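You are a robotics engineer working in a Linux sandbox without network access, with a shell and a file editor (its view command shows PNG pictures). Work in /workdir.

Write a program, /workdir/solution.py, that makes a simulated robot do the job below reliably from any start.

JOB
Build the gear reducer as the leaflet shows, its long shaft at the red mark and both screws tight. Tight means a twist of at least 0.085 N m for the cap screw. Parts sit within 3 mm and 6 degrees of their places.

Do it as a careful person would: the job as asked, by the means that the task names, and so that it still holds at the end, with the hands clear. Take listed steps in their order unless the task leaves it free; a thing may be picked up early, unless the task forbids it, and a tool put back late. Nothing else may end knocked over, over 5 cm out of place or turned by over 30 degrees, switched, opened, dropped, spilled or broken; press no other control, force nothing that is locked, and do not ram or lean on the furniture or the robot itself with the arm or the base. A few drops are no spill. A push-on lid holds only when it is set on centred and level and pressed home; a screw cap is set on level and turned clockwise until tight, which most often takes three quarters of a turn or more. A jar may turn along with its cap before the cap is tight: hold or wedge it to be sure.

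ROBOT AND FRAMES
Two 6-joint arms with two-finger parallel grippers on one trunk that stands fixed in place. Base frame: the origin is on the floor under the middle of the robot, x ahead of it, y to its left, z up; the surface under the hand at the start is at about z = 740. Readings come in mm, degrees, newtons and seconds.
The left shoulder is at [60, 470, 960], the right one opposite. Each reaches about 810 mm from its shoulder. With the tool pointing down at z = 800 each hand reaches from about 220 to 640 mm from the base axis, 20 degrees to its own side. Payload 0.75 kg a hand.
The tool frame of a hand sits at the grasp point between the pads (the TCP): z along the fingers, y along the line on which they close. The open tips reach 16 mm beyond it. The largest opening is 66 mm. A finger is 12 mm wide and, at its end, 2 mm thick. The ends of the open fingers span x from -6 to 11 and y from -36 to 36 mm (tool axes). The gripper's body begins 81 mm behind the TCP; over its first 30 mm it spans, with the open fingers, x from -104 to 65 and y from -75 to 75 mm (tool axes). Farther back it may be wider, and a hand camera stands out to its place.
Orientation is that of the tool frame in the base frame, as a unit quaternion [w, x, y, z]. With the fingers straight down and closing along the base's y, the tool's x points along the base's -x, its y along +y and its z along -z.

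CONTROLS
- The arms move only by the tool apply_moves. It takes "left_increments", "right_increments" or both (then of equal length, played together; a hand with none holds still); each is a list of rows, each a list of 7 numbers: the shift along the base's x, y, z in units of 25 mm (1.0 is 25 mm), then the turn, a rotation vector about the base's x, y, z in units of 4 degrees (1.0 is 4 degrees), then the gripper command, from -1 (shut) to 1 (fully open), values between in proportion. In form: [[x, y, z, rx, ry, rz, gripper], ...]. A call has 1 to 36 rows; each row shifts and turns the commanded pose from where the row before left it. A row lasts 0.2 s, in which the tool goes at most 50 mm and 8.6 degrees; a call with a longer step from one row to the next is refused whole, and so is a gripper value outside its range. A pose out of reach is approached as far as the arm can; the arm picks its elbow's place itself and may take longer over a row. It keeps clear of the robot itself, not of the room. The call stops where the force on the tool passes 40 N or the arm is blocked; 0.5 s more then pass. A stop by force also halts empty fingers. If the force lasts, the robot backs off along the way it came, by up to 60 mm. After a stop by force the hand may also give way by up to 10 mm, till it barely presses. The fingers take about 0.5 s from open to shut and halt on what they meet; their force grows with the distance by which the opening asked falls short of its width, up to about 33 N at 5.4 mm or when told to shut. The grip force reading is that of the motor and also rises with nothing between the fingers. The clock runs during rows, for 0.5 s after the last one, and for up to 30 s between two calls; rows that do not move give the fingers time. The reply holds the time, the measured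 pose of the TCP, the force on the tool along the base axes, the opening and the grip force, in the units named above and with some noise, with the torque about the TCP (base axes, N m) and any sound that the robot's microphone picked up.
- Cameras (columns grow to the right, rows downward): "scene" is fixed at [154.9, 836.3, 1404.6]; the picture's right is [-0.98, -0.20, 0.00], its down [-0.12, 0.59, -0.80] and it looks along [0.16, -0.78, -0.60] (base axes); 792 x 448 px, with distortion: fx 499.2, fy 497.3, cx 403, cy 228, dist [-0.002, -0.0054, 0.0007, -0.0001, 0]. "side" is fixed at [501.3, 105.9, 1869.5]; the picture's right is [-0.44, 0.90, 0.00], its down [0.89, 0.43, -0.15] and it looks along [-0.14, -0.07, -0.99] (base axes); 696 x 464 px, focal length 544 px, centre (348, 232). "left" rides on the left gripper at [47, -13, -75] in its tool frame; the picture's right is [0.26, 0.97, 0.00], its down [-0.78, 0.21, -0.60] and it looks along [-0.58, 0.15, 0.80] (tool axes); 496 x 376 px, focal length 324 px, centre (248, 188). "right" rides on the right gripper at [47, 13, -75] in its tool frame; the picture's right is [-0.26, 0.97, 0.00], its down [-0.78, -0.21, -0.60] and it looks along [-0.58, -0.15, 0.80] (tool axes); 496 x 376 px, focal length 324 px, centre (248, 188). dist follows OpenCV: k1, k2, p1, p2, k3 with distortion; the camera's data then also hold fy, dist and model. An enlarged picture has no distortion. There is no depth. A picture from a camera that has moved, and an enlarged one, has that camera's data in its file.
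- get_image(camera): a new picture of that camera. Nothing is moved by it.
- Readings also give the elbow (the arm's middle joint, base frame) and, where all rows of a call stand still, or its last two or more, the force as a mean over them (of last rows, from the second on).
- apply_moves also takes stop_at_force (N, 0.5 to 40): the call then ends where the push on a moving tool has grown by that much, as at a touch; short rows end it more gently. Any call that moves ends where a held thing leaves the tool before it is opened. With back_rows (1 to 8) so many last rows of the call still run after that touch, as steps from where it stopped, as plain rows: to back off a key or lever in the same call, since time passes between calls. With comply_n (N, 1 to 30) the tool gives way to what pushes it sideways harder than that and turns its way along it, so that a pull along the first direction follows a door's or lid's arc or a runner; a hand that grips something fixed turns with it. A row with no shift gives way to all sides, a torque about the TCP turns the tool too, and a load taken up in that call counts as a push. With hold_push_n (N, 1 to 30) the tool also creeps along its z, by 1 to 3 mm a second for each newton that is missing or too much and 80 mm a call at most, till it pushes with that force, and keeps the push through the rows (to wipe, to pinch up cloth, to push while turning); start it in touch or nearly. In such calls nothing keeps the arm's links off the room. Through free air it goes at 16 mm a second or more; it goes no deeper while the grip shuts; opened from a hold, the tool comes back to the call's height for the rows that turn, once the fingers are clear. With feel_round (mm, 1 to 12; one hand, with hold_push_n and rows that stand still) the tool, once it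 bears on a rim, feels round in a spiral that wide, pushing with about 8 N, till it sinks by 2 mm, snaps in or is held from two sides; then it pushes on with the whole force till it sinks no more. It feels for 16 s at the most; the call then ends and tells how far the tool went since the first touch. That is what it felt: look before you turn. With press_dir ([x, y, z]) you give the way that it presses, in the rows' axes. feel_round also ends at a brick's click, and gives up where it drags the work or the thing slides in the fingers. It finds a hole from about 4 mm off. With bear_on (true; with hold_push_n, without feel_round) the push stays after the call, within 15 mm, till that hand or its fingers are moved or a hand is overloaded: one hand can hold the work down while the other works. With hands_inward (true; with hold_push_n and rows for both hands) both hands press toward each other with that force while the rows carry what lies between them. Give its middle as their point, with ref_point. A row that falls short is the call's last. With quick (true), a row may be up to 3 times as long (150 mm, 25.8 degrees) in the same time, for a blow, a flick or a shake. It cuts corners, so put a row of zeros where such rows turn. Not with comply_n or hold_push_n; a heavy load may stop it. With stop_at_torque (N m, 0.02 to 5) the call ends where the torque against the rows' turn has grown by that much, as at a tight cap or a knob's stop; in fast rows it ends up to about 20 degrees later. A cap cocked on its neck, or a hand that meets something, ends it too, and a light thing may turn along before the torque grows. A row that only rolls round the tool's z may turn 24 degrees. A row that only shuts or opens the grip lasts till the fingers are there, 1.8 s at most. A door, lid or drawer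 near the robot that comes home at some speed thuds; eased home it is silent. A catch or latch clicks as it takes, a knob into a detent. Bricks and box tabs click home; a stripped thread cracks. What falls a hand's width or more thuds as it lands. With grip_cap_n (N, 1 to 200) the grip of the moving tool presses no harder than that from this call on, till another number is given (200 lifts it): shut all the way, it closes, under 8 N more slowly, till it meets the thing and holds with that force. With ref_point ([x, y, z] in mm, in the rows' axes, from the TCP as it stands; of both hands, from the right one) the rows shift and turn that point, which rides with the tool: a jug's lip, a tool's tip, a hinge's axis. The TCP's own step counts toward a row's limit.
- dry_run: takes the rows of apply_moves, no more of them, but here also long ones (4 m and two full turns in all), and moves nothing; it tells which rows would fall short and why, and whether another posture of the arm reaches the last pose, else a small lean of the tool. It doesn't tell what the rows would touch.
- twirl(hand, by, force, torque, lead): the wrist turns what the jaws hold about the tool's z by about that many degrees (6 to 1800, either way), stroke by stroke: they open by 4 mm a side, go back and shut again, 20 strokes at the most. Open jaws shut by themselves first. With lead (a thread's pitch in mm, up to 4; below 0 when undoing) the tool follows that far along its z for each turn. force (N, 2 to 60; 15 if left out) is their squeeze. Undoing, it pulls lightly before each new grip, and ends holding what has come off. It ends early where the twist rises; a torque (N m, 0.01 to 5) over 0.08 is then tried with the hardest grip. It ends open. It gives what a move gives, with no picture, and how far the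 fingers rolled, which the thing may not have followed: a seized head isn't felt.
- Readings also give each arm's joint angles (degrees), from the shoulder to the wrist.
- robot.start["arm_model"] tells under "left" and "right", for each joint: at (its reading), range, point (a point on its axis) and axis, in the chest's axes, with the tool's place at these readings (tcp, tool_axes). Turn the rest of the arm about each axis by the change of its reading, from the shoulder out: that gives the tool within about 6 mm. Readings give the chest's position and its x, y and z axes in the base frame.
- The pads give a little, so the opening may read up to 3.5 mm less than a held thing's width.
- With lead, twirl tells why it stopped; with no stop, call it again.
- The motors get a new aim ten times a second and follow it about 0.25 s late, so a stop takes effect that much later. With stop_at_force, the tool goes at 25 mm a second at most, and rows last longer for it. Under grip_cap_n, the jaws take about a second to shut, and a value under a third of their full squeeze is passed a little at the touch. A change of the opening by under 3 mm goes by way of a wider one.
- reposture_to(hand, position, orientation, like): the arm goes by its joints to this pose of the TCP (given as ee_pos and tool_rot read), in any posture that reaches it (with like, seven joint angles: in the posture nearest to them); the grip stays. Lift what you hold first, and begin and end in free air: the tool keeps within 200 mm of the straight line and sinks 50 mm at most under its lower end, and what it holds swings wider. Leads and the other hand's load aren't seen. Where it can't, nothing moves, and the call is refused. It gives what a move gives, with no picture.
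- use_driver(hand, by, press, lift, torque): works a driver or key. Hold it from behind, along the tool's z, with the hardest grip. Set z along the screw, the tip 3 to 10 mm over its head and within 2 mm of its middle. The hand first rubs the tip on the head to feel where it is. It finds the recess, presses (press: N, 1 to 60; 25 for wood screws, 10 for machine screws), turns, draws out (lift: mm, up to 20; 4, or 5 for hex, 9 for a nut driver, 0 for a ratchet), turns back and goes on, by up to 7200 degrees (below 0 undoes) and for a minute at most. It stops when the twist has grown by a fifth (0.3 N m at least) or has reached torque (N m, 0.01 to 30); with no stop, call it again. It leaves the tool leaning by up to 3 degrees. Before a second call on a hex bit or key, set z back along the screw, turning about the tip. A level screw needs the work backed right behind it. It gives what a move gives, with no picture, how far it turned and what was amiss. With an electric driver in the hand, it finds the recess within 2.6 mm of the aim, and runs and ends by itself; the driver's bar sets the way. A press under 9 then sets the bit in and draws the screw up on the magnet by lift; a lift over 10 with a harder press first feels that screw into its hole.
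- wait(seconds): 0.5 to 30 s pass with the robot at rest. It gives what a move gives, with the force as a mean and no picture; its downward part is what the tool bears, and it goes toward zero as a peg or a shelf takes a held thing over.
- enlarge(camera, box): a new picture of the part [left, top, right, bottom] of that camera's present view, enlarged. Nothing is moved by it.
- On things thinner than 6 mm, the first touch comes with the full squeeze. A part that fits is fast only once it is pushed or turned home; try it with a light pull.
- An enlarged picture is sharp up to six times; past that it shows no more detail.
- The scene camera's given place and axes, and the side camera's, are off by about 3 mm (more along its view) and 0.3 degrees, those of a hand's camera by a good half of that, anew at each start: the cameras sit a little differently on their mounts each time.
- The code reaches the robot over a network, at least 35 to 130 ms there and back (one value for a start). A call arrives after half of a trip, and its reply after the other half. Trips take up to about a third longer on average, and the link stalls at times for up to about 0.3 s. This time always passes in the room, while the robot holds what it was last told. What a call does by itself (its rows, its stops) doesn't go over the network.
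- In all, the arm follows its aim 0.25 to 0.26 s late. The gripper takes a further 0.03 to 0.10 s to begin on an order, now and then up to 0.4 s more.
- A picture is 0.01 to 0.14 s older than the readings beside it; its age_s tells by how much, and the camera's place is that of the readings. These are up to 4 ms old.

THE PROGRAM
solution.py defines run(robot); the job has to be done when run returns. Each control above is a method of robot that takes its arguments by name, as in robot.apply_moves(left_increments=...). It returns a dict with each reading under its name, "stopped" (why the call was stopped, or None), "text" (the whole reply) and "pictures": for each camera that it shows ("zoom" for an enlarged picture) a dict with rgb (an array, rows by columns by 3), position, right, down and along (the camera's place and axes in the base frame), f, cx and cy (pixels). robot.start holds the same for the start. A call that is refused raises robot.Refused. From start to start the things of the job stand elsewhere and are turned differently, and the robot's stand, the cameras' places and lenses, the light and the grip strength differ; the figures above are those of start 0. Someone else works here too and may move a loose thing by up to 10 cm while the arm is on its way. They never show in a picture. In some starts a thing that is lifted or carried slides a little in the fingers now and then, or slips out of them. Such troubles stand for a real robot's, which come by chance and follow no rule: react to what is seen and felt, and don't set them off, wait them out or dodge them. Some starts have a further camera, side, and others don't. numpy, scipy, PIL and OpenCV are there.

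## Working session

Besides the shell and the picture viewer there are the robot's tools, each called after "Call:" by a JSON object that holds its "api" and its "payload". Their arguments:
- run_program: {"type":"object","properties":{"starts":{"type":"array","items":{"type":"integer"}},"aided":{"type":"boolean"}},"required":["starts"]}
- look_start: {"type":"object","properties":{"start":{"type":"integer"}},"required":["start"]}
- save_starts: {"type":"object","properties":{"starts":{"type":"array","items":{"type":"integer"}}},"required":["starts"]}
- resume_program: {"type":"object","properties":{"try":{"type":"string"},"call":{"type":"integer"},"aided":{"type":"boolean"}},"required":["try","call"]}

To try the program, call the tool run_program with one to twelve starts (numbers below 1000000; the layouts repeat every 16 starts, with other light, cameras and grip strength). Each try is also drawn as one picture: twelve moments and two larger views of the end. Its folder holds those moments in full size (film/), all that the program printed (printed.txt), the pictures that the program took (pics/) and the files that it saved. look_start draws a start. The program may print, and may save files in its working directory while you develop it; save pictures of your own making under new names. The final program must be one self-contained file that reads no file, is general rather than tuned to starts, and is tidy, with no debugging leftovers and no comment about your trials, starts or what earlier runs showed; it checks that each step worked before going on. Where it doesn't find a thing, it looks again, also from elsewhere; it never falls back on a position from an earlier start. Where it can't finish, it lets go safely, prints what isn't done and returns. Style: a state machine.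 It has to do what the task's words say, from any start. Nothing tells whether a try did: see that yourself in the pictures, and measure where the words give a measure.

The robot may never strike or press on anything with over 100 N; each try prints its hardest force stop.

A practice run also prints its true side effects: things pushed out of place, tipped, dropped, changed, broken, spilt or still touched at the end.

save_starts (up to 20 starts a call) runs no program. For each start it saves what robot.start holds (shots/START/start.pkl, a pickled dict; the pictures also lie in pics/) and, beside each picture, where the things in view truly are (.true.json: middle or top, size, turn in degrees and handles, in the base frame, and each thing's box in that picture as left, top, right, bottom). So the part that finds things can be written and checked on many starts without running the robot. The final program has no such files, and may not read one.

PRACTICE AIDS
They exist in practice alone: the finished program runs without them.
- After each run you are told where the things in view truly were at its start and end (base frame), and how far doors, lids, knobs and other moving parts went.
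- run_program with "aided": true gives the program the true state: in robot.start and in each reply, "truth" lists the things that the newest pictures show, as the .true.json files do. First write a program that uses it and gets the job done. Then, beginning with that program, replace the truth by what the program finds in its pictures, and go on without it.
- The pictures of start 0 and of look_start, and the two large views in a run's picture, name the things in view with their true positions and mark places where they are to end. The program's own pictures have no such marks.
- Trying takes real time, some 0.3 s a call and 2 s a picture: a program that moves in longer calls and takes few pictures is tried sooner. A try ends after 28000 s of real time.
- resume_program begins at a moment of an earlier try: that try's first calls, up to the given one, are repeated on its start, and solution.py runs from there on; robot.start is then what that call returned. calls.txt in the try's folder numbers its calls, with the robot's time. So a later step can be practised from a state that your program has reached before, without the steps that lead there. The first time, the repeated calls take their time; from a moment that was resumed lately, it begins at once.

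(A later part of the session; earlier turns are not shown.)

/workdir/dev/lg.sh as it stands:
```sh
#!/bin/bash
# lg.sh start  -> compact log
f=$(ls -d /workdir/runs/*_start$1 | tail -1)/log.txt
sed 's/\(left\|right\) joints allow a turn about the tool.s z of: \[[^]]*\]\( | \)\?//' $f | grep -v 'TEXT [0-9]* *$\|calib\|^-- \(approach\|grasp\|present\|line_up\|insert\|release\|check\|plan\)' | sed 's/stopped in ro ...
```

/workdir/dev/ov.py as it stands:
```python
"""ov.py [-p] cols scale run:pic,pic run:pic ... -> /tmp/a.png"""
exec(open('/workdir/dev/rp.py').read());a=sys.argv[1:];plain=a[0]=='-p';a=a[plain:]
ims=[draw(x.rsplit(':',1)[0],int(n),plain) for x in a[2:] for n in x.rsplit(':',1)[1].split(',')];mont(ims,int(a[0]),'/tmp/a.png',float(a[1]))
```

```bash
cd /workdir; for s in 144 145 146 147 148 149 151 153 154 155 156 157; do echo "== $s: $(grep '!!!!' runs/022_start$s/log.txt | sed 's/!!!! //; s/Setback//; s/Jam//; s/Lost//' | tr -d "()'\"" | uniq -c | tr -s ' ' | tr '\n' ';' | cut -c1-700)"; done; dev/lg.sh 144 | awk '/===== leg small gear/{f=1} f' | cut -c1-170 | grep -v 'identify\|held' | head -150
```

```text
== 144:  1 the blue housing hangs 5 mm above its place; 2 the base isnt where it was; 1 the large gear isnt where it was;
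== 145:  2 the blue housing hangs 5 mm above its place; 1 the blue housing hangs 6 mm above its place; 2 the base isnt where it was; 2 the screws head wasnt caught; 1 the right hand met something on its way; 1 the screws head wasnt caught;
== 146:  1 the blue housing slipped from the fingers; 5 the base isnt where it was;
== 147:  1 the blue housing isnt where it was; 6 the base isnt where it was;
== 148:  1 the pictures of the base dont agree; 2 the green housing hangs 5 mm above its place; 2 the blue housing hangs 5 mm above its place; 6 the base isnt where it was;
== 149:  1 not found: bridge bar; 1 the blue housing hangs 5 mm above its place; 1 the blue housing hangs 6 mm above its place; 1 the blue housing hangs 5 mm above its place; 1 the blue housing hangs 4 mm above its place; 2 the blue housing hangs 5 mm above its place;
== 151:  1 the short shaft slipped from the fingers; 6 not found: short shaft;
== 153:  1 the large gear hangs 11 mm above its place; 2 the large gear doesnt sit in its place; 1 the large gear isnt where it was; 2 not found: large gear;
== 154: 
== 155: 
== 156:  1 the blue housing hangs 5 mm above its place; 2 the hand wheel doesnt sit in its place;
== 157:  1 the bridge bar slipped from the fingers;
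===== leg small gear left 4.67 pitch 25.0 320.0 [284.4 -128.2 739.8] False
  inspect small gear 0.89 64 [0.1 0.1 0.1 1.2 0.6 0.1] -20.33 [p450] [([280.0, -126.0, 751.0], -110.0, 0)]
  grasp [-0. 0.1 -0.1 0.7 0.4 0. ] 26.7
  base 0.58 103 [-0.4 0.2 -1.6 1. -0.7 -0.6] [p459]
   part long shaft 0.92 23 [-60.8 -1. 122.4] -3.22 was [-59.9 -0.3] -11.65 [p460]
  base 0.95 21 [0.1 0. 0.3 -2.3 -1.2 0.5] [p463]
   dip 0 79.0 [0. 0.] [-0.2 0. -0.1 0.3 -0.3 81.7] [-0. 0.2 0.1 -0.1 0.8 74.4] [0.3 0.3 1.7]
   dip 0 62.0 [0. 0.] [-0.3 0.3 0.1 -1.2 0.2 64.6] [-0.3 0.3 0.1 -0.5 -0.6 57.9] [0.4 -0.7 1.3]
   dip 0 45.5 [0. 0.] [-0.2 0.4 0.1 -0.8 -0.4 48.1] [-0.2 -0.3 0. 0.4 -1.4 45.3] [-0.9 1.2 6.3]
   swung 8.0 [-0.4 0.4 0. -2.6 2.3 36.5] None
   down [0. 0.2 0.3 -1.1 0.5 27.1] [-3.2 3.1 1.1]
   down [-0.3 -0.2 0.1 -0.1 -0.1 19.1] [1. -0.2 1.6]
   down [-0.1 0. 0.3 -0.2 0.5 10. ] [-2.6 1.6 0.3]
   down [-0.3 -0.2 0. 0.1 0. 1.2] [-0.7 0.2 0.9]
  inserted [-0.2 0.2 -0.2 0. 0.1 1.1]
  seated 0.62 48 | 0.85 57 [0.2 -0. -0.5 0. 0.1 -1.5] | 0.85 57 [0.2 -0.1 -0.5 0. 0.1 -1.5] [p481] [([399.0, 107.0, 794.0], -58.0, 0)]
===== leg large gear right 3.81 pitch 15.0 50.0 [267.9 -239.8 739.8] False
  inspect large gear 0.8 85 [0. 0.2 0.1 0.1 -0.9 0.2] -85.75 [p484] [([266.0, -237.0, 751.0], 5.0, 0)]
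  grasp [0.2 -0.1 -0.2 -0.1 -0.1 0.2] 26.9
  base 0.62 13 [-0. 0.1 0.3 0.3 -2.4 0.9] [p492]
  base 0.87 20 [0.1 0.2 -0.1 -1.5 -0.5 -0.2] [p494]
  base 0.94 29 [0.2 0. 0.2 -1.1 -0.7 0.1] [p496]
  base 0.27 14 [0.1 -0.2 -30.3 -22.4 108.2 -0.6] [p498]
  base 0.74 17 [-0. 0.1 -0.2 -1.1 -0.7 -0.6] [p500]
!!!! Setback("the base isn't where it was")
-- recover r large gear t 902.5 call 499
  base 0.7 7 [0. 0. 0. -1.2 -1.5 0. ] [p504]
  base 0.89 17 [0.1 0.2 -0.3 -1.4 -0.9 -0. ] [p506]
  base 0.94 30 [0.1 0. 0.2 -1. -0.6 0. ] [p508]
  base 0.41 24 [0.1 -0.3 -33.1 -26.9 109.7 -0.4] [p510]
  base 0.77 17 [-0. 0.1 -0.2 -1. -0.8 -0.3] [p512]
!!!! Setback("the base isn't where it was")
-- recover r large gear t 921.3 call 511
  base 0.88 84 [-0.1 0.2 0.4 -1.3 -1.2 -0.5] [p516]
   part short shaft 0.53 30 [-0.9 2. 105.4] -32.12 was [0.8 0.2] -22.27 [p517]
   part small gear 0.63 33 [-59.1 -1.4 65.3] 121.23 was [-60. 0.] 123.74 [p518]
  base 0.0 0 [0. 0. 0. 0. 0. 0.] [p521]
   dip 0 62.0 [0. 0.] [0.3 -0.2 0.3 0.1 1.5 65.8] [0.2 -0.1 -0. 0.1 -0.1 59.1] [-0.2 -1.1 0.4]
   dip 0 45.5 [0. 0.] [0.3 -0.3 -0.2 0.6 0.5 50.9] [0.2 -0.1 -0.2 0.1 -0.3 43.1] [-0.9 0.1 0.9]
   dip 0 9.0 [0. 0.] [0.5 -0.2 0.2 -0.4 1.5 14.7] [0.2 0.1 0.1 -0.9 0.6 7.6] [-2.1 -2.5 -0.9]
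   dip 1 9.0 [0. 0.] [0.6 -0.2 0.2 0. 2.8 13.7] [0.5 -0.2 -0.1 0.1 2.1 8.1] [0.6 0.9 4.9]
   dip 2 9.0 [0. 0.] [0.3 -0. -0.1 -0.6 0.6 14. ] [0.4 -0.2 -0. -0.5 0.8 6.5] [0.6 1.8 2.1]
   down [0.1 0. 0.1 -1. -0.6 -0.1] [-4.1 -6.1 0. ]
  inserted [0.1 0.1 0.1 -1. -0.6 -0.1]
  seated 0.84 27 | 0.81 70 [1.7 0.3 0.7 0.7 -1.1 -0.2] | 0.79 68 [1.8 0.3 0.7 0.7 -1.1 -0.3] [p545] [([398.0, 46.0, 794.0], 95.0, 0)]
===== leg small gear right 2.89 pitch 15.0 290.0 [426.8 -255.6 739.8] False
  inspect small gear 0.78 62 [0.1 -0. 0. -1.3 0.1 0.2] 53.55 [p547] [([424.0, -252.0, 751.0], -36.0, 0)]
  grasp [-0.2 -0.2 -0.1 -0.5 0.6 -0.9] 26.7
  base 0.61 138 [-0.2 -0.2 0. -0.2 0.3 0.4] [p555]
   part short shaft 0.73 11 [0.6 0.8 105.2] -7.99 was [0.8 0.2] -22.27 [p556]
  base 0.87 47 [-0.2 -0. -0.3 -0.7 -0.7 -1.5] [p559]
   dip 0 40.0 [0. 0.] [0.2 -0.2 -0.2 0.8 -0.1 43.3] [0.2 0.1 0.1 -0.1 0.2 37.4] [1.2 1.2 2.4]
   dip 0 23.5 [0. 0.] [0.2 0.1 0.2 -0.1 0.3 27.3] [0.2 0.1 0.2 -0.5 -0.5 20.5] [0.6 1.4 1.5]
   down [0.1 0. 0.2 -0.5 0.1 12. ] [1.8 0.6 2. ]
   down [0.1 0. 0.2 -0.5 -0.1 4.2] [1.3 1.3 0.8]
   down [0.2 0.1 0.2 -0.3 -0.2 -0. ] [-1.4 -1.3 3.9]
  inserted [0.1 0.2 0.2 -0.4 -0.2 0.1]
  seated 0.84 38 | 0.77 57 [-0.1 0.9 -0.8 1. 0.2 -0.8] | 0.77 57 [-0. 0.9 -0.8 1. 0.2 -0.7] [p574] [([398.0, 47.0, 794.0], 95.0, 0), ([398.0, 47.0, 816.0], 36.0, 0)]
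===== leg large gear right 1.7 pitch 0.0 40.0 [326.8 -364.2 739.8] False
  inspect large gear 0.08 8 [2.1 -1.7 -0.8 -2.3 -2.7 -1.8] -18.33 [p576] []
  inspect large gear 0.06 10 [-1.9 -2. 2.2 -3.9 0. -4. ] -15.28 [p578] []
!!!! Lost("the large gear isn't where it was")
-- recover r large gear t 1036.3 call 577
-- take_stock r large gear t 1040.4 call 578
  stock []
===== leg large gear right 1.62 pitch 0.0 50.0 [307.9 -316.4 739.8] False
  inspect large gear 0.81 84 [0. 0.1 0.1 0.8 -0.6 0.5] -20.08 [p584] [([307.0, -314.0, 751.0], 71.0, 0)]
  grasp [-0.2 -0. 0.1 0.6 -0.2 -0.1] 27.0
  base 0.92 84 [0. 0.5 1. 2.8 0.4 0.8] [p592]
   part stepped shaft 0.56 9 [56.4 -0.7 105.1] -46.14 was [59.9 -1.7] -15.83 [p593]
   part small gear 0.92 73 [-2.8 0.2 86.7] -143.06 was [-0.9 -1. ] -142.82 [p594]
  base 0.0 0 [0. 0. 0. 0. 0. 0.] [p597]
   dip 0 40.0 [0. 0.] [-0.1 -0.1 0.1 0.8 -0.8 42.5] [0.2 -0. 0.1 0.4 -0. 34.8] [1. 1.2 1. ]
   dip 0 23.5 [0. 0.] [0.2 -0. 0.1 0.3 0.5 26.9] [0.2 -0. 0.1 0.5 0.7 19.1] [-0.1 2. 1.3]
   dip 0 9.0 [0. 0.] [0.1 0.1 0.1 -0.4 1.2 11. ] [0.2 -0.1 -0. -0.4 1.3 5.1] [1.8 1.8 2.5]
   down [0.3 -0.1 0.2 -0.2 1.5 -0.6] [-3.9 -4.9 2.6]
  inserted [0.4 -0.1 0.2 -0.2 1.5 -0.5]
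  seated 0.95 20 | 0.76 78 [1.7 -0.4 0.7 0. 2.7 -0.8] | 0.76 78 [1.8 -0.4 0.7 0. 2.7 -0.8] [p612] [([396.0, -12.0, 816.0], 100.0, 0)]
===== leg bridge bar left 0.68 pitch 0.0 180.0 [286.1 47.4 751.8] False
  inspect bridge bar 0.8 82 [-0. 0. 0.1 0.3 -1.1 0.8] 82.15 [p615] [([280.0, 49.0, 757.0], -97.0, 0)]
  grasp [0.1 0.1 -0.2 0.3 0.3 -0.2] 27.9
  base 0.79 50 [-0.7 0.4 -1.3 -3.5 -1.2 0.9] [p624]
   part long shaft 0.64 55 [-59.3 -1.2 121.6] 5.52 was [-60.8 -1. ] -3.22 [p625]
   part short shaft 0.0 0 [0.8 0.2 105. ] -52.27 was [0.8 0.2] -22.27 [p626]
   part stepped shaft 0.59 33 [60.9 1. 105.2] -5.69 was [59.9 -1.7] -15.83 [p627]
  base 0.0 0 [0. 0. 0. 0. 0. 0.] [p630]
   dip 0 30.0 [0. 0.] [0.1 -0. 0. -0.4 0.5 32.6] [-0.4 -0.2 0. 1. -1.6 30.1] [1.3 -0.5 4. ]
   dip 1 30.0 [-1.2 1.5] [0.1 0.1 0. -1.2 1.6 31.1] [-0.1 0.2 0.1 -1.6 1.4 25.5] [-2.4 2.8 -1.9]
   dip 0 13.0 [-1.2 1.5] [-0. 0.1 0. -0.9 0.8 17.3] [0. 0.2 -0. -1. 1. 10. ] [-0.6 0.3 -0.3]
   down [-0.2 0.1 -0. -0.6 0.6 3.8] [-0.1 0.4 1.6]
   down [-0.2 -0.1 -0.1 -0.3 0.3 1.1] [-0.1 0.1 1.7]
  inserted [-0.2 0. -0. -0.3 0.3 1.2]
  seated 0.0 0 | 0.84 86 [0.2 0.1 -0. -1.1 -0.8 0.7] | 0.86 88 [0.6 0.1 -0. -1. -0.7 0.8] [p647] [([399.0, 46.0, 837.0], -93.0, 0)]
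===== leg screw right 6.52 pitch 10.0 140.0 [525.6 -133.9 743.8] [275. 50.]
  inspect screw 0.79 38 [-0.1 -0. 0. -3. -3.9 -0.2] -87.46 [p650] []
  grasp [0.1 0.2 -0.1 -0.6 -0.7 0.5] 8.4
-- set_down r screw t 1169.6 call 654
  stood [-0.3 -0.1 -0.1 -0. -1.6 0.2]
  inspect screw 0.9 61 [0.1 0. -0. -0.1 1.7 -0.7] -70.12 [p667] []
===== leg screw left 0.11 pitch 0.0 10.0 [275. 50.1 739.8] False
  inspect screw 0.81 55 [0.1 -0.1 -0. -0.4 0.6 0.3] -70.12 [p670] []
  grasp [-0.1 0.3 0.1 0.8 0.6 0.1] 8.8
  base 0.74 42 [-0.5 0. 0.2 -1.3 -1.4 1.8] [p678]
  base 0.78 35 [0.2 0.3 -0. 0. -1.1 0.4] [p680]
  base 0.74 151 [-0.3 0.2 0.4 -1.1 -1.3 0.6] [p682]
   part bridge bar 0.95 40 [1.1 2.2 102.2] 179.6 was [1.1 0.8] 179.95 [p683]
  base 0.68 45 [-0. 0.4 -0.1 0. -0.1 1.2] [p686]
   dip 0 29.5 [0. 0.] [0. -0.1 0.1 0.4 0.1 32.4] [-0. 0.2 0.1 -0.7 -0.7 25.2] [0. -0.6 1.9]
   dip 0 19.5 [0. 0.] [-0. 0.2 0.1 2.2 -1.9 25.2] [0.2 0.3 0.1 -0.7 -0.1 14.6] [0.1 -0.1 1.6]
   down [0.2 0.2 0. -0.2 -0.3 5.6] [0.8 -1.3 2.9]
   down [0.2 0.2 -0. -0.5 -0.3 1.2] [-2. 2.2 14.5]
  inserted [-5.7 -7.1 -0. 2.3 -3.2 4.7]
  seated 0.77 30 | 0.74 34 [0.1 0.8 0. -0.1 0.5 -0.7] | 0.74 34 [0.2 4.3 0. -2.3 0.6 -1. ] [p697] []
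===== leg screw right 1.97 pitch 10.0 30.0 [527.1 -167.9 743.8] False
  inspect screw 0.58 28 [-0. 0. -0. -3.8 -5.1 -0.3] -87.47 [p700] []
  grasp [0.2 -0.2 -0.1 -0.1 -1. 0.7] 8.7
  base 0.33 18 [1. 0.3 3.7 11.1 32.4 -2.1] [p711]
  base 0.66 72 [-0.4 0. 0. 0.8 -0.2 1. ] [p713]
   part bridge bar 0.84 49 [0.8 0.3 102.6] -179.44 was [1.1 2.2] 179.6 [p714]
  base 0.57 8 [-0.2 0.1 2.9 1.9 -0.4 0.1] [p717]
   dip 0 29.5 [0. 0.] [0.1 0.1 0. 0.2 1.1 32.8] [0.1 -0.2 0.2 -0.7 -0.8 25.3] [1.3 1. 1.5]
   dip 0 19.5 [0. 0.] [0.1 -0.2 0.2 0.6 -1.7 25.3] [0.5 -0.4 0.1 1.7 0.1 19.2] [0.6 0.7 8.7]
   dip 1 19.5 [-1.5 -0. ] [0.4 -0.2 0.3 -0. 1.1 24. ] [-0. -0.1 0.2 -1.9 -0.2 16.3] [-0.1 1.2 1.2]
   down [-0.2 -0. 0.3 -2.1 -0.4 6.9] [-0.5 0.2 1.4]
   down [-0.1 -0.1 -0.1 -1.7 -0.6 -0. ] [-2.1 -1.7 9.9]
  inserted [-2.7 0.9 -0.1 -2.7 -2.7 0.3]
  seated 0.73 16 | 0.85 39 [-0.1 0.4 0. -1.1 0. -0.2] | 0.85 39 [-0.1 0.6 -0. -1.3 -0. -0.2] [p733] []
-- tighten r screw t 1306.3 call 732
===== strokes left 0.0 98.61 -181.39
  base 0.88 75 [0.3 0. -0.1 0.2 -1.1 0.7] [p736]
   part screw 0.8 37 [-118.4 0.3 115.1] 39.95 was [-117.8 0.6] 39.95 [p738]
   part screw 0.74 34 [-118.2 0.5 114.9] 39.95 was [-118.4 0.3] 39.95 [p740]
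  stroke 279.46 279.46 7.5 [3.4 -1.5 0.1] [0.01, 0.01, 0.02] None
   part screw 0.78 36 [-118.1 0.6 113.8] 39.95 was [-118.2 0.5] 39.95 [p746]
  stroke 558.94 279.48 8.6 [-0.1 0.8 -2.7] [-0.01, -0.13, 0.02] None
   part screw 0.67 31 [-118.3 0.3 113. ] 39.95 was [-118.1 0.6] 39.95 [p752]
  stroke 838.53 279.59 9.0 [2.7 -1.8 -0.7] [0.0, 0.02, 0.03] None
   part screw 0.65 30 [-118.5 0.1 112.3] 39.95 was [-118.3 0.3] 39.95 [p758]
  stroke 1117.89 279.37 7.7 [3. -1.9 -0.6] [0.04, 0.09, 0.03] None
   part screw 0.65 30 [-118.3 0.2 111.6] 39.95 was [-118.5 0.1] 39.95 [p764]
  stroke 1397.38 279.48 9.0 [3.4 -4. -0.5] [0.06, 0.15, 0.04] None
   part screw 0.63 29 [-118.1 0.2 111. ] 39.95 was [-118.3 0.2] 39.95 [p771]
  stroke 1677.2 279.83 9.0 [4.1 -3.4 -4.9] [-0.04, -0.1, -0.01] None
   part screw 0.74 34 [-118.2 -0.1 110.2] 39.95 was [-118.1 0.2] 39.95 [p777]
  stroke 1956.93 279.72 8.4 [4. -4.1 -3.2] [0.06, 0.05, 0.03] None
   part screw 0.74 34 [-118.2 -0.1 109.6] 39.95 was [-118.2 -0.1] 39.95 [p783]
      TEXT 785 the torque grew by the amount asked
  stroke 2217.21 260.29 8.1 [0.3 -0.1 2.4] [0.08, 0.07, -0.04] the torque grew by the amount asked
   part screw 0.85 28 [-118.8 -0.6 107.8] 39.95 was [-118.2 -0.1] 39.95 [p789]
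  stroke 2496.6 279.39 8.4 [2.7 -2.2 -0.6] [0.1, 0.01, 0.1] None
```

View /workdir/runs/022_start144/film.png

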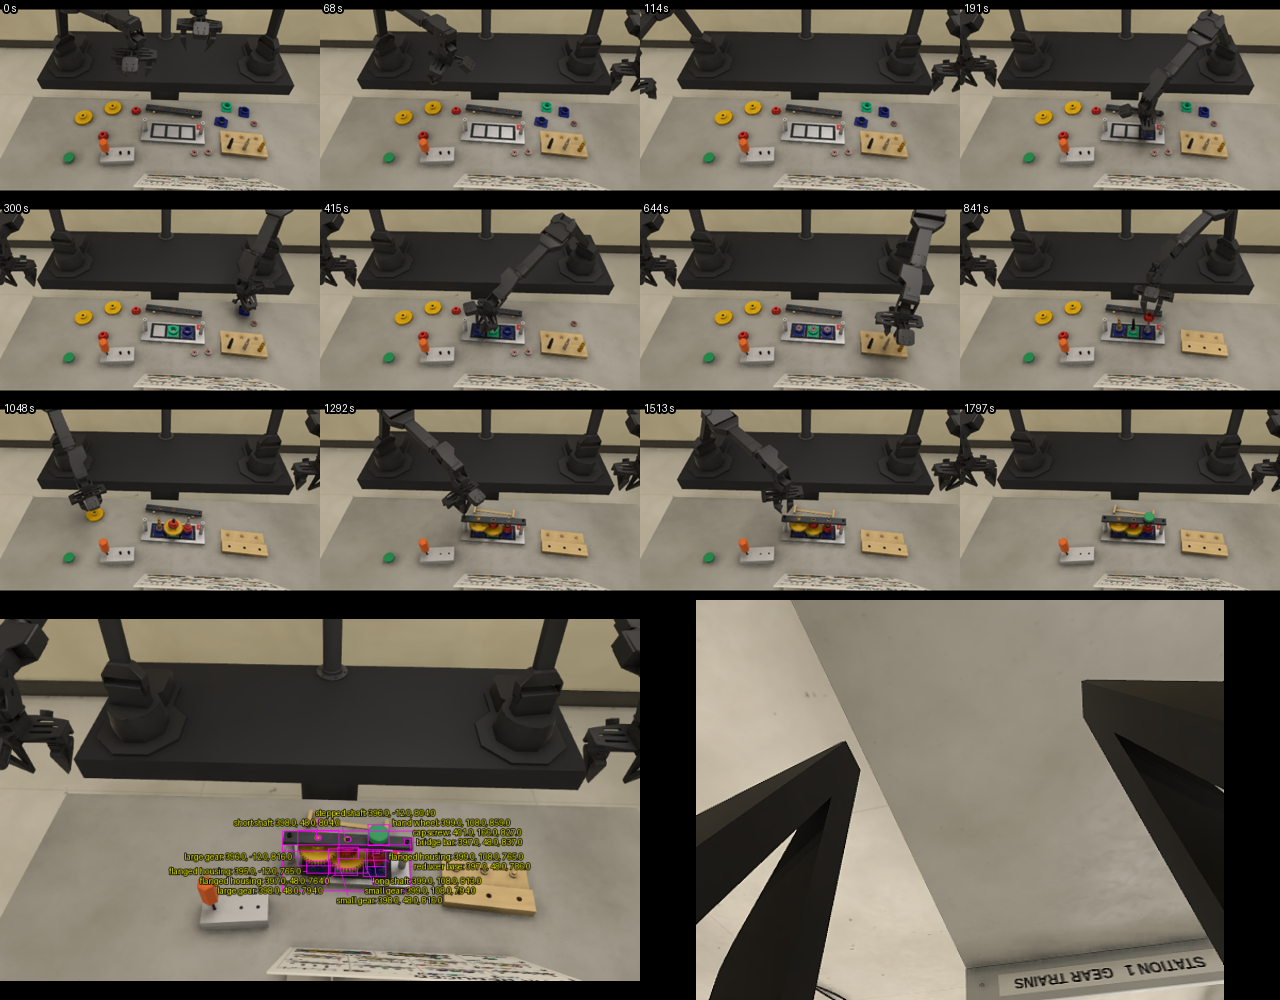

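```bash
cd /workdir; for s in 144 145 154 155 156 157; do echo "== $s"; dev/lg.sh $s | awk '/===== strokes/{f=1} /===== leg hand/{f=0} f' | grep 'stroke\|part screw\|!!!!' | python3 -c "
import sys,re
out=''
for l in sys.stdin:
    l=l.strip()
    if l.startswith('====='): out+='\n'+l[14:]+': '
    elif l.startswith('part'):
        m=re.match(r'part screw (\S+) \d+ \[(.*?)\]',l);z=m[2].split();out+=' z%s(%s)'%(z[2],m[1][1:3])
    elif l.startswith('stroke'):
        m=re.match(r'stroke \S+ (\S+) (\S+) \[.*?\] \[(.*?)\] (.*)',l);out+=' %.0f°/%s%s'%(float(m[1]),m[3].split(', ')[2],'' if m[4]=='None' else '*' if 'torque' in m[4] else '!')
    else: out+=' '+l[13:40]
print(out)"; done
```

```text
== 144

left 0.0 98.61 -181.39:  z115.1(.8) z114.9(.7) 279°/0.02 z113.8(.7) 279°/0.02 z113.(.6) 280°/0.03 z112.3(.6) 279°/0.03 z111.6(.6) 279°/0.04 z111.(.6) 280°/-0.01 z110.2(.7) 280°/0.03 z109.6(.7) 260°/-0.04* z107.8(.8) 279°/0.1 z107.9(.7) 279°/0.12 z107.6(.7) 279°/0.14 z109.3(.7) 213°/-0.01*
right 0.0 189.78 -90.22:  z113.8(.8) z114.1(.8) 280°/-0.01 z113.6(.8) 280°/0.02 z112.8(.7) 280°/0.03 z112.3(.7) 280°/0.0 z111.4(.7) 280°/-0.02 z110.7(.7) 280°/0.01 z109.9(.7) 280°/0.0 z109.4(.8) 238°/-0.08* z108.(.8) 278°/-0.02! z107.6(.8) 255°/-0.01*
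== 145

right 30.0 96.98 -23.02:  z116.(.2) z115.4(.1) 120°/0.02 z114.1(.3) "the screw's head wasn't ca
right 40.0 102.01 -27.99:  z115.4(.8) z115.6(.7) 131°/0.06 z118.1(.2) 130°/0.05 z116.(.2) "the screw's head wasn't ca
right 40.0 101.66 -28.34:  z115.5(.9) z115.2(.8) 130°/0.06 z119.9(.2) 129°/-0.05! z109.7(.3) 'the right hand met somethi
right 30.0 91.24 -23.76:  z113.8(.8) z113.6(.8) 115°/0.02 z113.5(.8) 115°/0.05 z113.2(.8) 115°/0.05 z112.9(.8) 115°/0.02 z112.7(.9) 115°/0.03 z112.1(.8) 115°/0.04 z112.1(.8) 116°/0.05 z111.7(.8) 115°/0.03 z110.9(.8) 115°/0.03 z111.(.8) 115°/0.03 z110.7(.8) 115°/0.03 z110.3(.8) 115°/0.03 z110.(.8) 115°/0.05 z109.9(.9) 115°/0.1 z109.5(.9) 115°/0.06 z109.4(.0) 76°/0.02* z110.(.9) 115°/-0.02 z109.4(.0) 115°/-0.01 z109.5(.0) 115°/0.04 z109.4(.9) 115°/-0.03 z109.3(.0) 115°/0.08 z109.7(.9) 115°/-0.01 z109.6(.9) 115°/0.03 z109.3(.9) 115°/0.07 z109.4(.9) 108°/-0.07! z109.8(.8) 48°/0.02!
left 20.0 37.19 -102.81:  z115.5(.7) z115.6(.8) 140°/0.03 z115.7(.7) "the screw's head wasn't ca
left 20.0 36.98 -103.02:  z115.3(.7) z115.2(.8) 140°/0.02 z115.(.7) 140°/0.03 z114.3(.8) 140°/0.05 z114.1(.8) 140°/0.04 z113.8(.8) 140°/0.07 z113.5(.8) 140°/0.07 z113.1(.8) 140°/0.01 z112.7(.7) 140°/0.03 z112.(.7) 140°/0.08 z111.7(.7) 140°/0.07 z111.4(.8) 140°/0.07 z110.7(.7) 140°/0.06 z110.7(.7) 140°/0.05 z110.5(.8) 140°/0.05 z110.1(.8) 140°/0.14 z109.7(.9) 4°/-0.11* z109.6(.8) 139°/0.12 z109.7(.9) 140°/0.13 z109.6(.9) 140°/0.19 z109.(.9) 140°/0.16 z109.8(.9) 140°/0.12 z109.7(.9) 140°/0.02 z109.8(.9) 140°/0.1 z109.8(.9) 140°/0.12 z109.9(.9) 140°/0.08
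== 154

left 0.0 103.18 -176.82:  z113.7(.6) z115.(.8) 280°/0.0 z113.3(.6) 280°/0.02 z112.3(.6) 280°/-0.05 z111.2(.5) 280°/-0.03 z111.1(.6) 280°/0.01 z110.2(.6) 280°/-0.03 z110.1(.6) 280°/0.04 z108.5(.7) 280°/0.08 z108.(.7) 110°/-0.01* z107.7(.8) 279°/0.08 z109.2(.7) 279°/0.04 z107.7(.7) 279°/0.05 z108.2(.8) 279°/0.04
right 5.0 132.85 -37.15:  z114.7(.9) z115.7(.9) 170°/0.04 z115.3(.9) 169°/0.06 z114.5(.9) 169°/0.02 z113.9(.9) 169°/0.04 z113.7(.9) 170°/0.02 z112.8(.9) 170°/-0.01 z112.7(.9) 169°/0.03 z112.3(.0) 170°/0.03 z111.8(.9) 169°/0.04 z111.2(.9) 169°/0.03 z110.3(.9) 170°/0.03 z110.2(.9) 170°/0.03 z110.(.9) 143°/-0.05* z109.8(.9) 170°/0.05 z109.7(.9) 169°/0.08 z109.6(.9) 169°/0.07 z109.5(.9) 169°/0.12 z109.6(.9) 169°/0.12 z109.3(.9) 169°/0.11 z109.5(.9) 169°/0.12
== 155

right 0.0 191.92 -88.08:  z113.3(.7) z113.8(.7) 280°/0.04 z112.8(.8) 280°/-0.04 z111.2(.7) 280°/-0.01 z111.(.7) 280°/-0.01 z110.5(.7) 280°/-0.01 z109.4(.7) 280°/0.0 z109.3(.7) 280°/0.03 z108.(.9) 241°/-0.06* z106.9(.8) 11°/0.01* z107.2(.9) 76°/-0.04*
right 0.0 170.95 -109.05:  z113.7(.9) z114.2(.8) 280°/0.01 z113.8(.8) 280°/0.03 z113.(.8) 280°/-0.02 z111.4(.7) 280°/-0.01 z111.(.8) 280°/-0.02 z110.5(.8) 280°/0.04 z109.7(.8) 280°/0.05 z109.3(.8) 224°/-0.07* z107.8(.9) 51°/-0.04* z107.7(.9) 279°/0.1 z108.9(.9) 280°/-0.05 z109.1(.9) 280°/0.04 z108.9(.9) 280°/0.0
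== 156

right 0.0 182.87 -97.13:  z114.1(.8) z114.3(.8) 279°/0.01 z113.1(.8) 279°/0.03 z112.7(.7) 280°/0.06 z111.9(.7) 280°/0.04 z110.7(.7) 280°/0.07 z110.1(.8) 280°/0.02 z109.3(.8) 280°/0.05 z109.2(.8) 279°/0.08 z107.8(.8) 28°/-0.11* z107.8(.9) 279°/0.1 z108.7(.9) 278°/0.2 z108.(.9) 279°/0.07 z108.7(.9) 279°/0.13
left 0.0 98.57 -181.43:  z114.5(.7) z114.7(.7) 280°/0.01 z113.3(.8) 280°/0.01 z112.6(.8) 280°/0.01 z112.(.7) 280°/0.01 z113.5(.6) 280°/0.05 z110.3(.7) 280°/0.0 z109.(.7) 280°/0.01 z107.8(.8) 279°/0.07 z107.8(.7) 38°/-0.06* z107.9(.7) 280°/0.03 z108.(.7) 280°/0.04 z107.7(.7) 280°/0.07 z107.6(.7) 280°/0.01
== 157

left 0.0 100.29 -179.71:  z114.(.8) z114.5(.8) 280°/0.02 z114.4(.7) 280°/0.0 z112.9(.8) 280°/-0.01 z112.7(.5) 280°/0.01 z111.8(.7) 279°/0.02 z110.7(.5) 280°/0.0 z109.8(.7) 279°/0.02 z109.7(.6) 252°/-0.02* z107.7(.8) 279°/0.07 z108.5(.7) 279°/0.08 z108.9(.8) 280°/0.1 z108.4(.8) 279°/0.08
right 0.0 191.37 -88.63:  z114.3(.8) z114.4(.8) 279°/0.02 z113.8(.8) 280°/0.0 z112.9(.7) 280°/0.0 z112.2(.8) 280°/0.0 z111.3(.8) 280°/0.03 z111.3(.8) 280°/0.01 z110.4(.9) 280°/-0.01 z109.8(.9) 279°/0.14 z108.1(.9) 36°/-0.06* z109.4(.9) 247°/-0.04! z108.9(.9) 279°/0.15 z109.1(.9) 259°/-0.05!
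```

```bash
cd /workdir; dev/lg.sh 149 | awk '/===== leg blue/{n++} n>=2' | cut -c1-150 | grep -v 'identify' | head -64 | sed 's/^ *//' | cut -c1-125
```

```text
===== leg blue housing left 7.64 pitch 35.0 110.0 [358. 309. 739.4] False
inspect blue housing 0.9 79 [-0. -0.1 -0. -0.6 0.1 1. ] -71.86 [p269] [([357.0, 308.0, 751.0], 108.0, 0)]
grasp [-0.1 0. 0.2 0.1 0.5 0.3] 35.7
held 0.97 98 [0.2 -0.1 -0.1 -0.1 -0.1 1.8] 35.7 [p276]
base 0.76 90 [-0.2 0.1 -0. 0.2 0.1 0.6] [p277]
held 0.91 93 [0. -0. 0. 0. -0. -0.] 35.7 [p279]
base 0.8 64 [-0.4 0.2 -0.3 -0.2 -0.3 0.9] [p280]
dip 0 4.0 [0. 0.] [0.3 0.4 -0.2 0.2 0.7 8.3] [-0.5 -0.6 0.3 1.8 -1.7 5.5] [-5.1 6.3 6. ]
dip 1 4.0 [-1.2 1.1] [-0.3 -0.1 0.4 -1.2 0.8 7.1] [-0.5 -0.6 0.1 0.2 -0.4 4.4] [-2.4 1.8 2.1]
held 0.76 74 [6.7 2.5 -0.2 -0.9 1.5 -0.5] 35.7 [p290]
dip 2 4.0 [-1.5 1.7] [0.2 -0.2 -0. -2.8 1.7 6. ] [-0.3 -0.5 -0.1 -0.6 -0.6 5.2] [-3.9 3.5 3.3]
dip 3 4.0 [-1.2 2.2] [0. 0. -0.1 -2.4 1.7 6.8] [-0.4 -0.3 -0. 0.2 0. 5. ] [-3.8 3.5 3.7]
dip 4 4.0 [-1.6 2.3] [-0. 0. 0. -2.5 2.3 6.8] [-0.8 -0.6 0.1 0.8 -0.9 4.6] [0.8 -2. 1.3]
held 0.99 100 [-1.2 -0.6 -0.8 0.7 -1. 0.7] 35.7 [p300]
dip 5 4.0 [-1.8 2.7] [0.1 0. -0.1 -2.3 2.6 5.7] [-0.8 -0.8 0. -0.1 -0. 5.5] [-2.2 2.3 3.3]
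dip 6 4.0 [-1.4 3.3] [-0. 0.4 0.5 -2.9 4.6 5.4] [-0.6 -0.4 -0.1 1.1 1.4 5.5] [-5.3 6.2 4.8]
dip 7 4.0 [-2.4 3. ] [-0.1 -0.2 -0.4 -4. 1. 7.9] [-0.8 -0.7 -0.1 -0.9 -1.5 5.6] [0.6 -1.6 6.2]
held 0.98 97 [-1.1 -0.2 -0.3 -0. 0. 0. ] 35.7 [p310]
dip 8 4.0 [-2.4 3.5] [0.1 -0.3 -0.3 -3.4 3.1 5.7] [-1. -0.9 -0. -0.2 0.2 6.3] [-5.5 5.5 5.2]
dip 9 4.0 [-2.4 3.8] [0.1 -0. -0.3 -3.3 3.9 6.1] [-0.7 -0.4 -0.1 -0.6 0.9 5.3] [-7.6 6.1 5.7]
dip 10 4.0 [-0.6 3. ] [-0.4 -0.3 -0.2 -0.2 1.8 9.7] [-0.9 -0.8 -0.1 1.7 0.5 5.6] [-3.9 3.3 5.7]
held 0.97 91 [-0.9 -0.2 -0.3 -0.1 0. -0. ] 35.4 [p320]
dip 11 4.0 [-2.9 3.1] [0.1 -0.1 -0.2 -4.3 2.1 5.5] [-1.1 -0.9 0.1 -1. -1.2 6.2] [-1.9 1.2 3.5]
!!!! Jam('the blue housing hangs 6 mm above its place')
-- recover l blue housing t 596.4 call 321
held 0.93 94 [-0. -0.1 -0.1 -0. 0.1 -0.1] 35.4 [p326]
base 0.72 86 [-0.1 0.1 0.2 0.2 0.1 0.6] [p327]
held 0.95 96 [-0. -0. 0. 0. -0. 0.] 35.4 [p329]
base 0.8 61 [-0.3 0.3 -0.2 -0.3 -0.3 0.8] [p330]
dip 0 4.0 [0. 0.] [-0.2 -0.3 0.1 1.2 -0.9 7.9] [-1.1 -0.3 0.4 1.5 -3. 4.7] [3.7 -2.8 6.1]
dip 1 4.0 [-1. 2.] [-0.1 0. 0. -1.2 1.8 7. ] [-0.7 -0.6 -0.1 1.1 -0.9 6.2] [-7.1 5.7 4.6]
held 0.78 77 [3.5 1.5 0.1 -0.9 1.4 -0.7] 35.4 [p340]
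dip 2 4.0 [-1.5 2.3] [-0.4 0. 0.1 -2.4 1.5 7.2] [-0.5 -0.3 0.1 -0.5 -0.3 5.9] [-7.8 6.1 5.8]
dip 3 4.0 [-1.1 2.8] [-0.2 -0.2 -0. -1. 1.2 9.7] [-1.1 -0.5 0.3 1.2 -0.3 5.7] [2.4 -2.5 6.1]
dip 4 4.0 [-1.4 3. ] [-0.5 -0.3 0.1 -0.9 -0. 11.1] [-1. -0.6 -0. -0.1 -0.7 4.4] [3.6 -3.4 10.1]
held 0.97 96 [-1.4 -0.5 -1.1 0.8 -1. 0.8] 35.3 [p350]
dip 5 4.0 [-1.5 3.4] [-0. 0.3 0.1 -1.5 2.5 5.7] [-0.9 -0.5 0.3 -0.1 1.2 5.3] [-5.5 5.3 7.2]
dip 6 4.0 [-0.9 3. ] [-0.2 -0. 0.2 -1.2 2.5 5.5] [-0.9 -0.7 0.1 1.4 -0.4 5.2] [-5. 4.6 3.2]
dip 7 4.0 [-1.4 3.2] [-0.2 0. 0.3 -1.6 2.1 6.4] [-1. -0.7 0.1 1.9 -0.6 5.7] [-3.2 2.6 5.9]
held 0.96 94 [2.4 0.8 -0.4 -0.2 0.4 -0.1] 35.3 [p360]
dip 8 4.0 [-1.6 3.3] [-0.2 -0.1 0.1 -1.8 2.1 7. ] [-0.8 -0.4 0.4 0.1 -0.1 3.3] [-2. 1.9 2.8]
dip 9 4.0 [-2.7 3.2] [-0.2 -0. 0.5 -2. 2.3 8.9] [-1.2 -0.6 0.3 0.3 -0.3 3.1] [3.1 -2.5 9.3]
dip 10 4.0 [-3.1 3.7] [-0.9 0.1 0.7 -1.4 1.4 7.7] [-1. -0.6 0.5 -0.5 0.8 4.8] [-6.2 6.2 6.6]
held 0.97 94 [5. 2. -0.7 -0.2 0.6 0. ] 35.3 [p370]
dip 11 4.0 [-1.6 3.8] [-2.1 -1.6 -0.4 -4.8 6.8 6.9] [-2.6 -2. -0.3 -3.5 5.1 5.1] [2.8 -2.1 6.8]
!!!! Jam('the blue housing hangs 5 mm above its place')
-- recover l blue housing t 696.5 call 371
-- set_aside l blue housing t 701.6 call 373
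-- set_down l blue housing t 701.6 call 373
held 0.98 96 [-3.1 -1.3 -0.4 0.1 -0.2 0. ] 35.2 [p376]
held 0.97 95 [-0. -0. 0. 0. -0.1 0.1] 35.2 [p379]
stood [0.5 -0.2 -0.5 1. 1.6 1.6]
inspect blue housing 0.84 81 [-0. -0.1 0.1 -0.1 -0.2 0.9] -90.43 [p386] [([375.0, 248.0, 751.0], 89.0, 0)]
===== leg blue housing left 10.96 pitch 35.0 140.0 [376.4 249.1 739.4] False
inspect blue housing 0.85 70 [0. -0. -0. -0.4 -0.2 1.4] -90.45 [p388] [([375.0, 248.0, 751.0], 89.0, 0)]
grasp [0.1 -0. -0.2 -0.5 0.1 0.1] 35.1
held 1.0 102 [0.2 -0.1 -0.2 0.5 -0.6 1.5] 35.1 [p395]
base 0.84 154 [-0. -0.2 0.3 -0.1 -0.4 1.2] [p396]
held 0.98 99 [0. -0.1 -0.1 0. 0. -0. ] 35.1 [p398]
base 0.9 61 [-0.1 0. -0.7 0.3 0.7 1. ] [p399]
dip 0 4.0 [0. 0.] [0. 0.4 0.1 -0.4 0.6 6.5] [-0.6 -0.8 -0.1 2.6 -2. 5. ] [2.3 -1.6 8.2]
dip 1 4.0 [-1.7 1.3] [-0.6 -0. 0.6 -0.6 0.5 6.5] [-0.4 -0.5 -0.2 0. 0.1 3.2] [-4. 4.1 4.9]
held 0.99 101 [1.8 1.8 0. -0.2 0.2 -0.1] 35.1 [p409]
dip 2 4.0 [-1.9 0.7] [-0. -0.1 -0.1 -1.6 1.2 5.3] [-0.6 -0.6 -0.1 1.1 -1.9 5.3] [-0.9 2.6 4.3]
```

```bash
cd /workdir; cat > /tmp/dips.py <<'E'
import re,glob,sys,collections
run=sys.argv[1]
S=collections.defaultdict(list)
for f in sorted(glob.glob(f'/workdir/runs/{run}_start*/log.txt')):
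    name=None;cur=None
    for l in open(f):
        m=re.match(r'===== leg (.*?) (left|right) \S+ pitch (\S+)',l)
        if m: name=m[1];p=float(m[3])
        m=re.match(r' +dip (\d+) (\S+)',l)
        if m:
            if m[1]=='0': cur=[0,f[-11:-8],p];S[name,m[2]].append(cur)
            cur[0]+=1
for k,v in S.items(): print(k,' '.join(str(c[0])+('' if c[0]<6 else '(%s p%d)'%(c[1],c[2])) for c in v))
E
python3 /tmp/dips.py 022
```

```text
('blue housing', '4.0') 11(144 p0) 12(144 p15) 12(144 p15) 12(145 p40) 12(145 p45) 12(145 p45) 1 1 1 6(146 p20) 1 1 7(148 p5) 12(148 p35) 12(148 p35) 1 12(149 p5) 11(149 p5) 12(149 p35) 12(149 p35) 12(149 p35) 12(149 p-30) 12(149 p-30) 11(151 p0) 12(151 p20) 6(153 p0) 1 2 1 12(156 p30) 12(156 p30) 3
('green housing', '4.0') 3 1 1 1 12(148 p25) 12(148 p25) 4 3 8(151 p10) 3
('bearing', '8.75') 2 1 1 1 3 1 3 1 2 3 1 7(151 p10) 2 3 2 1 1 1
('bearing', '5.65') 2 3 4 9(147 p30) 2 2 1
('long shaft', '16.0') 1 2 1 2 1 1 1 2 5 2 2
('short shaft', '16.0') 1 1 1 11(147 p30) 1 1
('stepped shaft', '16.0') 3 3 1 1 3 1
('small gear', '79.0') 1 4 1 1 1 1
('small gear', '62.0') 1 2 1 1 1 1
('small gear', '45.5') 1 1 1 1 1 1
('large gear', '62.0') 1 1 1
('large gear', '45.5') 1 1 1
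('large gear', '9.0') 3 1 1 1 10(153 p-15) 1 1
('small gear', '40.0') 1 1 1
('small gear', '23.5') 1 1 3
('large gear', '40.0') 1 6(145 p20) 1 1 1
('large gear', '23.5') 1 1 1 1 1
('bridge bar', '30.0') 2 4 1 1 1 1
('bridge bar', '13.0') 1 1 3 1 1 2
('screw', '29.5') 1 1 6(145 p40) 4 1 1 1 1 1 1 1 1
('screw', '19.5') 1 2 1 1 1 10(154 p25) 2 1 2 3 1 1
('hand wheel', '16.0') 1 1 1 1 1 1 1
```

```bash
cd /workdir; dev/lg.sh 153 | awk '/===== leg stepped/{f=1} f' | grep -v 'identify' | sed 's/^ *//' | cut -c1-135 | awk 'NR<=16 || /===== leg large/{n++} NR<=16 || n>=18' | head -70
```

```text
===== leg stepped shaft left 3.5 pitch 0.0 0.0 [483.3 192.4 745.4] [275. 50.]
inspect stepped shaft 0.53 57 [0.1 0.1 -3.3 -1.3 3.5 1.2] -54.87 [p464] [([489.0, 193.0, 786.0], -83.0, 0)]
grasp [0.1 0.2 -0.3 0. 0. 0. ] 11.4
-- set_down l stepped shaft t 827.3 call 468
held 0.45 40 [-0.1 0. 0.9 0.1 -0. 2.3] 11.4 [p471]
held 0.54 50 [-0. -0. -1.6 -0. 0. 2.3] 11.4 [p474]
stood [-0. -0.5 0.1 2.8 -0.1 1.5]
inspect stepped shaft 0.59 66 [-0. 0.1 4.3 -1. 0.1 1.8] -55.51 [p480] [([280.0, 45.0, 780.0], -87.0, 0)]
===== leg stepped shaft right 0.44 pitch 5.0 120.0 [276. 48.4 739.4] False
inspect stepped shaft 0.62 70 [-0.1 -0. 0. -0.6 -2.1 0.8] -55.47 [p483] [([280.0, 45.0, 780.0], -87.0, 0)]
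grasp [0.1 0. -0.1 0.8 -0. 1.1] 11.1
held 0.75 52 [-0.4 -0.7 3.4 -0.4 1.5 -0.2] 11.1 [p493]
base 0.86 136 [0.2 0.3 -0.2 -0.6 -0.1 -1.2] [p494]
part bearing 1.0 52 [59.3 0.3 40.6] -109.97 was [59.5 0.3] -109.97 [p495]
held 0.71 50 [-0.1 -0. 2.7 -0. 0.1 -0.1] 11.1 [p497]
base 0.79 161 [0.3 0.1 0.3 -0.8 0.1 0.3] [p498]
===== leg large gear right 4.76 pitch -15.0 290.0 [257.8 -563.3 739.4] False
inspect large gear 0.85 110 [0.1 0. -0. 0.8 -1.4 -0.5] 32.38 [p616] [([261.0, -565.0, 751.0], -58.0, 0)]
grasp [-0.2 0.1 -0. 0.6 0.5 0.3] 27.1
held 0.96 89 [-0. 0. -0.1 -0. -0.7 0.2] 27.1 [p623]
base 0.78 105 [0.1 0.3 0.3 -1.1 -0.5 -0.2] [p624]
part stepped shaft 0.66 60 [59.3 0.8 105.6] -147.51 was [59.7 0.8] -143.81 [p625]
part small gear 0.88 37 [-0.4 1.1 86.3] -29.11 was [-0. -0.2] -28.79 [p626]
held 0.99 92 [0.1 -0.1 0. 0. 0. -0. ] 27.1 [p628]
base 0.73 33 [-0.5 0.3 -1.9 -0.6 -1.4 1.2] [p629]
dip 0 40.0 [0. 0.] [0.4 -0.2 -0.1 0.9 0.6 44.3] [-0.3 0.4 0.1 -0.9 -1.7 33. ] [1. 0.7 1.2]
dip 0 23.5 [0. 0.] [-0.3 0.2 0.3 -0.8 -1.4 24.7] [0. -0.4 0.5 1.2 0.5 22.4] [3.7 4.3 10.6]
swung 8.0 [-0.8 0.5 -0. -2.4 -2.2 18. ] None
dip 0 9.0 [0. 0.] [-0.2 0.3 -0.2 -0.7 -0.9 16.6] [-0.1 -0.2 -0. 0.5 -1.1 12.7] [-1.2 -2.4 2.2]
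dip 1 9.0 [0. 0.] [-0.1 0.1 -0.3 0.3 -0.9 17.3] [-0.2 -0.4 -0. 0.2 -0.7 12.1] [2.3 2.7 3.5]
held 0.96 89 [0.2 0.2 -0.1 -0. 0. 0. ] 27.1 [p644]
dip 2 9.0 [0. 0.] [-0.3 0.2 -0.2 -0.6 -2. 16.5] [-0.1 -0.2 -0.3 -0.1 -1.3 11.6] [-0.9 -1.1 3.1]
dip 3 9.0 [0. 0.] [-0.6 0.2 -0.1 -1. -1.8 13.6] [-0.3 -0. -0.1 0. -1. 11.9] [1.3 1.1 1.3]
dip 4 9.0 [0. 0.] [-0.2 0.3 -0.2 -0.9 -2.1 14.6] [-0.1 -0.1 -0.2 -0.4 -1. 11.6] [-2.2 -3.4 2.4]
held 0.97 89 [0.1 0.1 -0.1 0. 0. -0. ] 27.1 [p654]
dip 5 9.0 [0. 0.] [-0.3 0.3 -0.2 -1. -2.9 14. ] [-0.1 -0.2 0.1 -0.1 -1.4 11.7] [2. 0.7 1.5]
dip 6 9.0 [0. 0.] [-0.4 0.2 0. -1.1 -1.7 16. ] [-0.2 0. -0.1 -0.1 -1. 12.1] [0.6 1.3 1.2]
dip 7 9.0 [0. 0.] [-0.5 0.2 0. -1. -2.1 14.4] [-0.2 -0.1 -0.1 -0.1 -1. 11.6] [0.8 0.4 2.1]
held 0.91 83 [0.2 0.1 -0.1 -0. -0. 0. ] 27.1 [p664]
dip 8 9.0 [0. 0.] [-0.3 0.2 0.1 -0.9 -2.1 14.9] [0. -0.2 0.2 -0. -0.9 11.1] [3.4 2.4 3.3]
dip 9 9.0 [0. 0.] [-0.5 0.2 -0.2 -1.3 -2.6 14. ] [-0. -0.2 -0.3 0. -1.1 11. ] [2.6 2. 1.4]
!!!! Jam('the large gear hangs 11 mm above its place')
-- recover r large gear t 1170.7 call 668
held 0.92 84 [0.1 0.1 -0. -0. -0. 0. ] 27.1 [p674]
base 0.84 116 [0.1 0.2 -0.6 0.4 -0.8 0. ] [p675]
part stepped shaft 0.0 0 [59.3 0.8 105. ] -177.51 was [59.3 0.8] -147.51 [p676]
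part small gear 0.67 44 [0.1 0.3 87.8] -27.32 was [-0.4 1.1] -29.11 [p677]
held 0.94 85 [0. 0. 0. 0. 0. -0.1] 27.1 [p679]
base 0.92 80 [-0.1 -0.1 0.3 -0.4 0.4 1.1] [p680]
dip 0 40.0 [0. 0.] [-0.1 0.3 0. 0.3 0. 42.2] [-0.1 0. 0.2 -0.5 0.2 36.1] [1.6 0.5 0.5]
dip 0 23.5 [0. 0.] [0. -0.2 0.1 0.4 0.4 28.4] [0. -0.2 0.2 0.4 0.3 20.5] [1.5 0.5 1. ]
dip 0 9.0 [0. 0.] [-0.1 0. 0.1 -0.9 -0.8 12.2] [-0.2 -0.1 0. -0.2 -0.4 6. ] [0.1 0.4 0.7]
down [0.1 -0.1 0.2 -0.3 -0.1 -1.9] [-0.3 0.2 -0.1]
held 0.91 74 [-0. -0. -0. 0. 0. 0.1] 27.1 [p689]
inserted [0.1 -0.1 0.2 -0.3 -0.2 -1.9]
seated 0.82 67 | 0.28 33 [-1.7 0.5 1.5 1.2 -3.9 -4.9] | 0.21 23 [4.3 2.3 -3.1 0.3 -1.2 -3.8] [p693] [([491.0, -87.0, 802.0], -119.0, 7)
seated 0.76 74 | 0.25 35 [-1.6 1.7 -4.5 -0.2 -2.8 -1.1] | 0.3 42 [-0.4 0.4 1.1 2.2 4.3 -13.2] [p695] [([491.0, -87.0, 802.0], -119.0, 7
seated 0.93 52 | 0.17 25 [2.7 -0.4 -1.7 -0.2 -1. -0.3] | 0.23 36 [1.4 2. 3.6 -2.7 0.9 3.7] [p697] [([491.0, -87.0, 802.0], -119.0, 7)]
seated 0.78 69 | 0.24 34 [1.2 -1.2 -0.4 -1.8 -1.8 -1.4] | 0.22 33 [-2.3 2.2 3.1 -1.9 -2. 4.8] [p699] [([491.0, -87.0, 802.0], -119.0, 7
!!!! Setback("the large gear doesn't sit in its place")
-- recover r large gear t 1224.5 call 698
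===== leg large gear right 2.77 pitch 5.0 60.0 [485. -87. 802.6] False
inspect large gear 0.36 36 [4.2 4.1 1.3 -6.6 1.4 -2.3] -29.11 [p702] [([491.0, -87.0, 802.0], -119.0, 7)]
inspect large gear 1.0 135 [-7.3 1.4 1.7 0.6 2.9 -12.5] -28.76 [p704] [([491.0, -87.0, 802.0], -119.0, 7)]
===== leg large gear right 2.09 pitch 15.0 70.0 [487.1 -84.7 790.1] False
inspect large gear 0.95 99 [-0.1 0. -0.1 -0.7 -0.3 -0.1] -28.83 [p706] [([491.0, -87.0, 802.0], -119.0, 7)]
grasp [-0. -0.4 0. -0.6 -0.4 -0.7] 27.1
held 0.99 87 [-0.1 -0.5 -0. -0. -0.7 0.3] 27.1 [p714]
base 0.84 54 [-0.4 -0.3 -0.1 -1.3 0.6 0.7] [p715]
part stepped shaft 0.05 3 [58.7 1.5 104.9] -178.53 was [59.3 0.8] -147.51 [p716]
```

```bash
cd /workdir; export OMP_NUM_THREADS=1; python3 dev/ov.py 3 0.9 144:492,494,496,516,517,460 >/dev/null 2>&1; ls -la /tmp/a.png
```

```text
-rw-r--r-- 1 agent agent 1109094 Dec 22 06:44 /tmp/a.png
```

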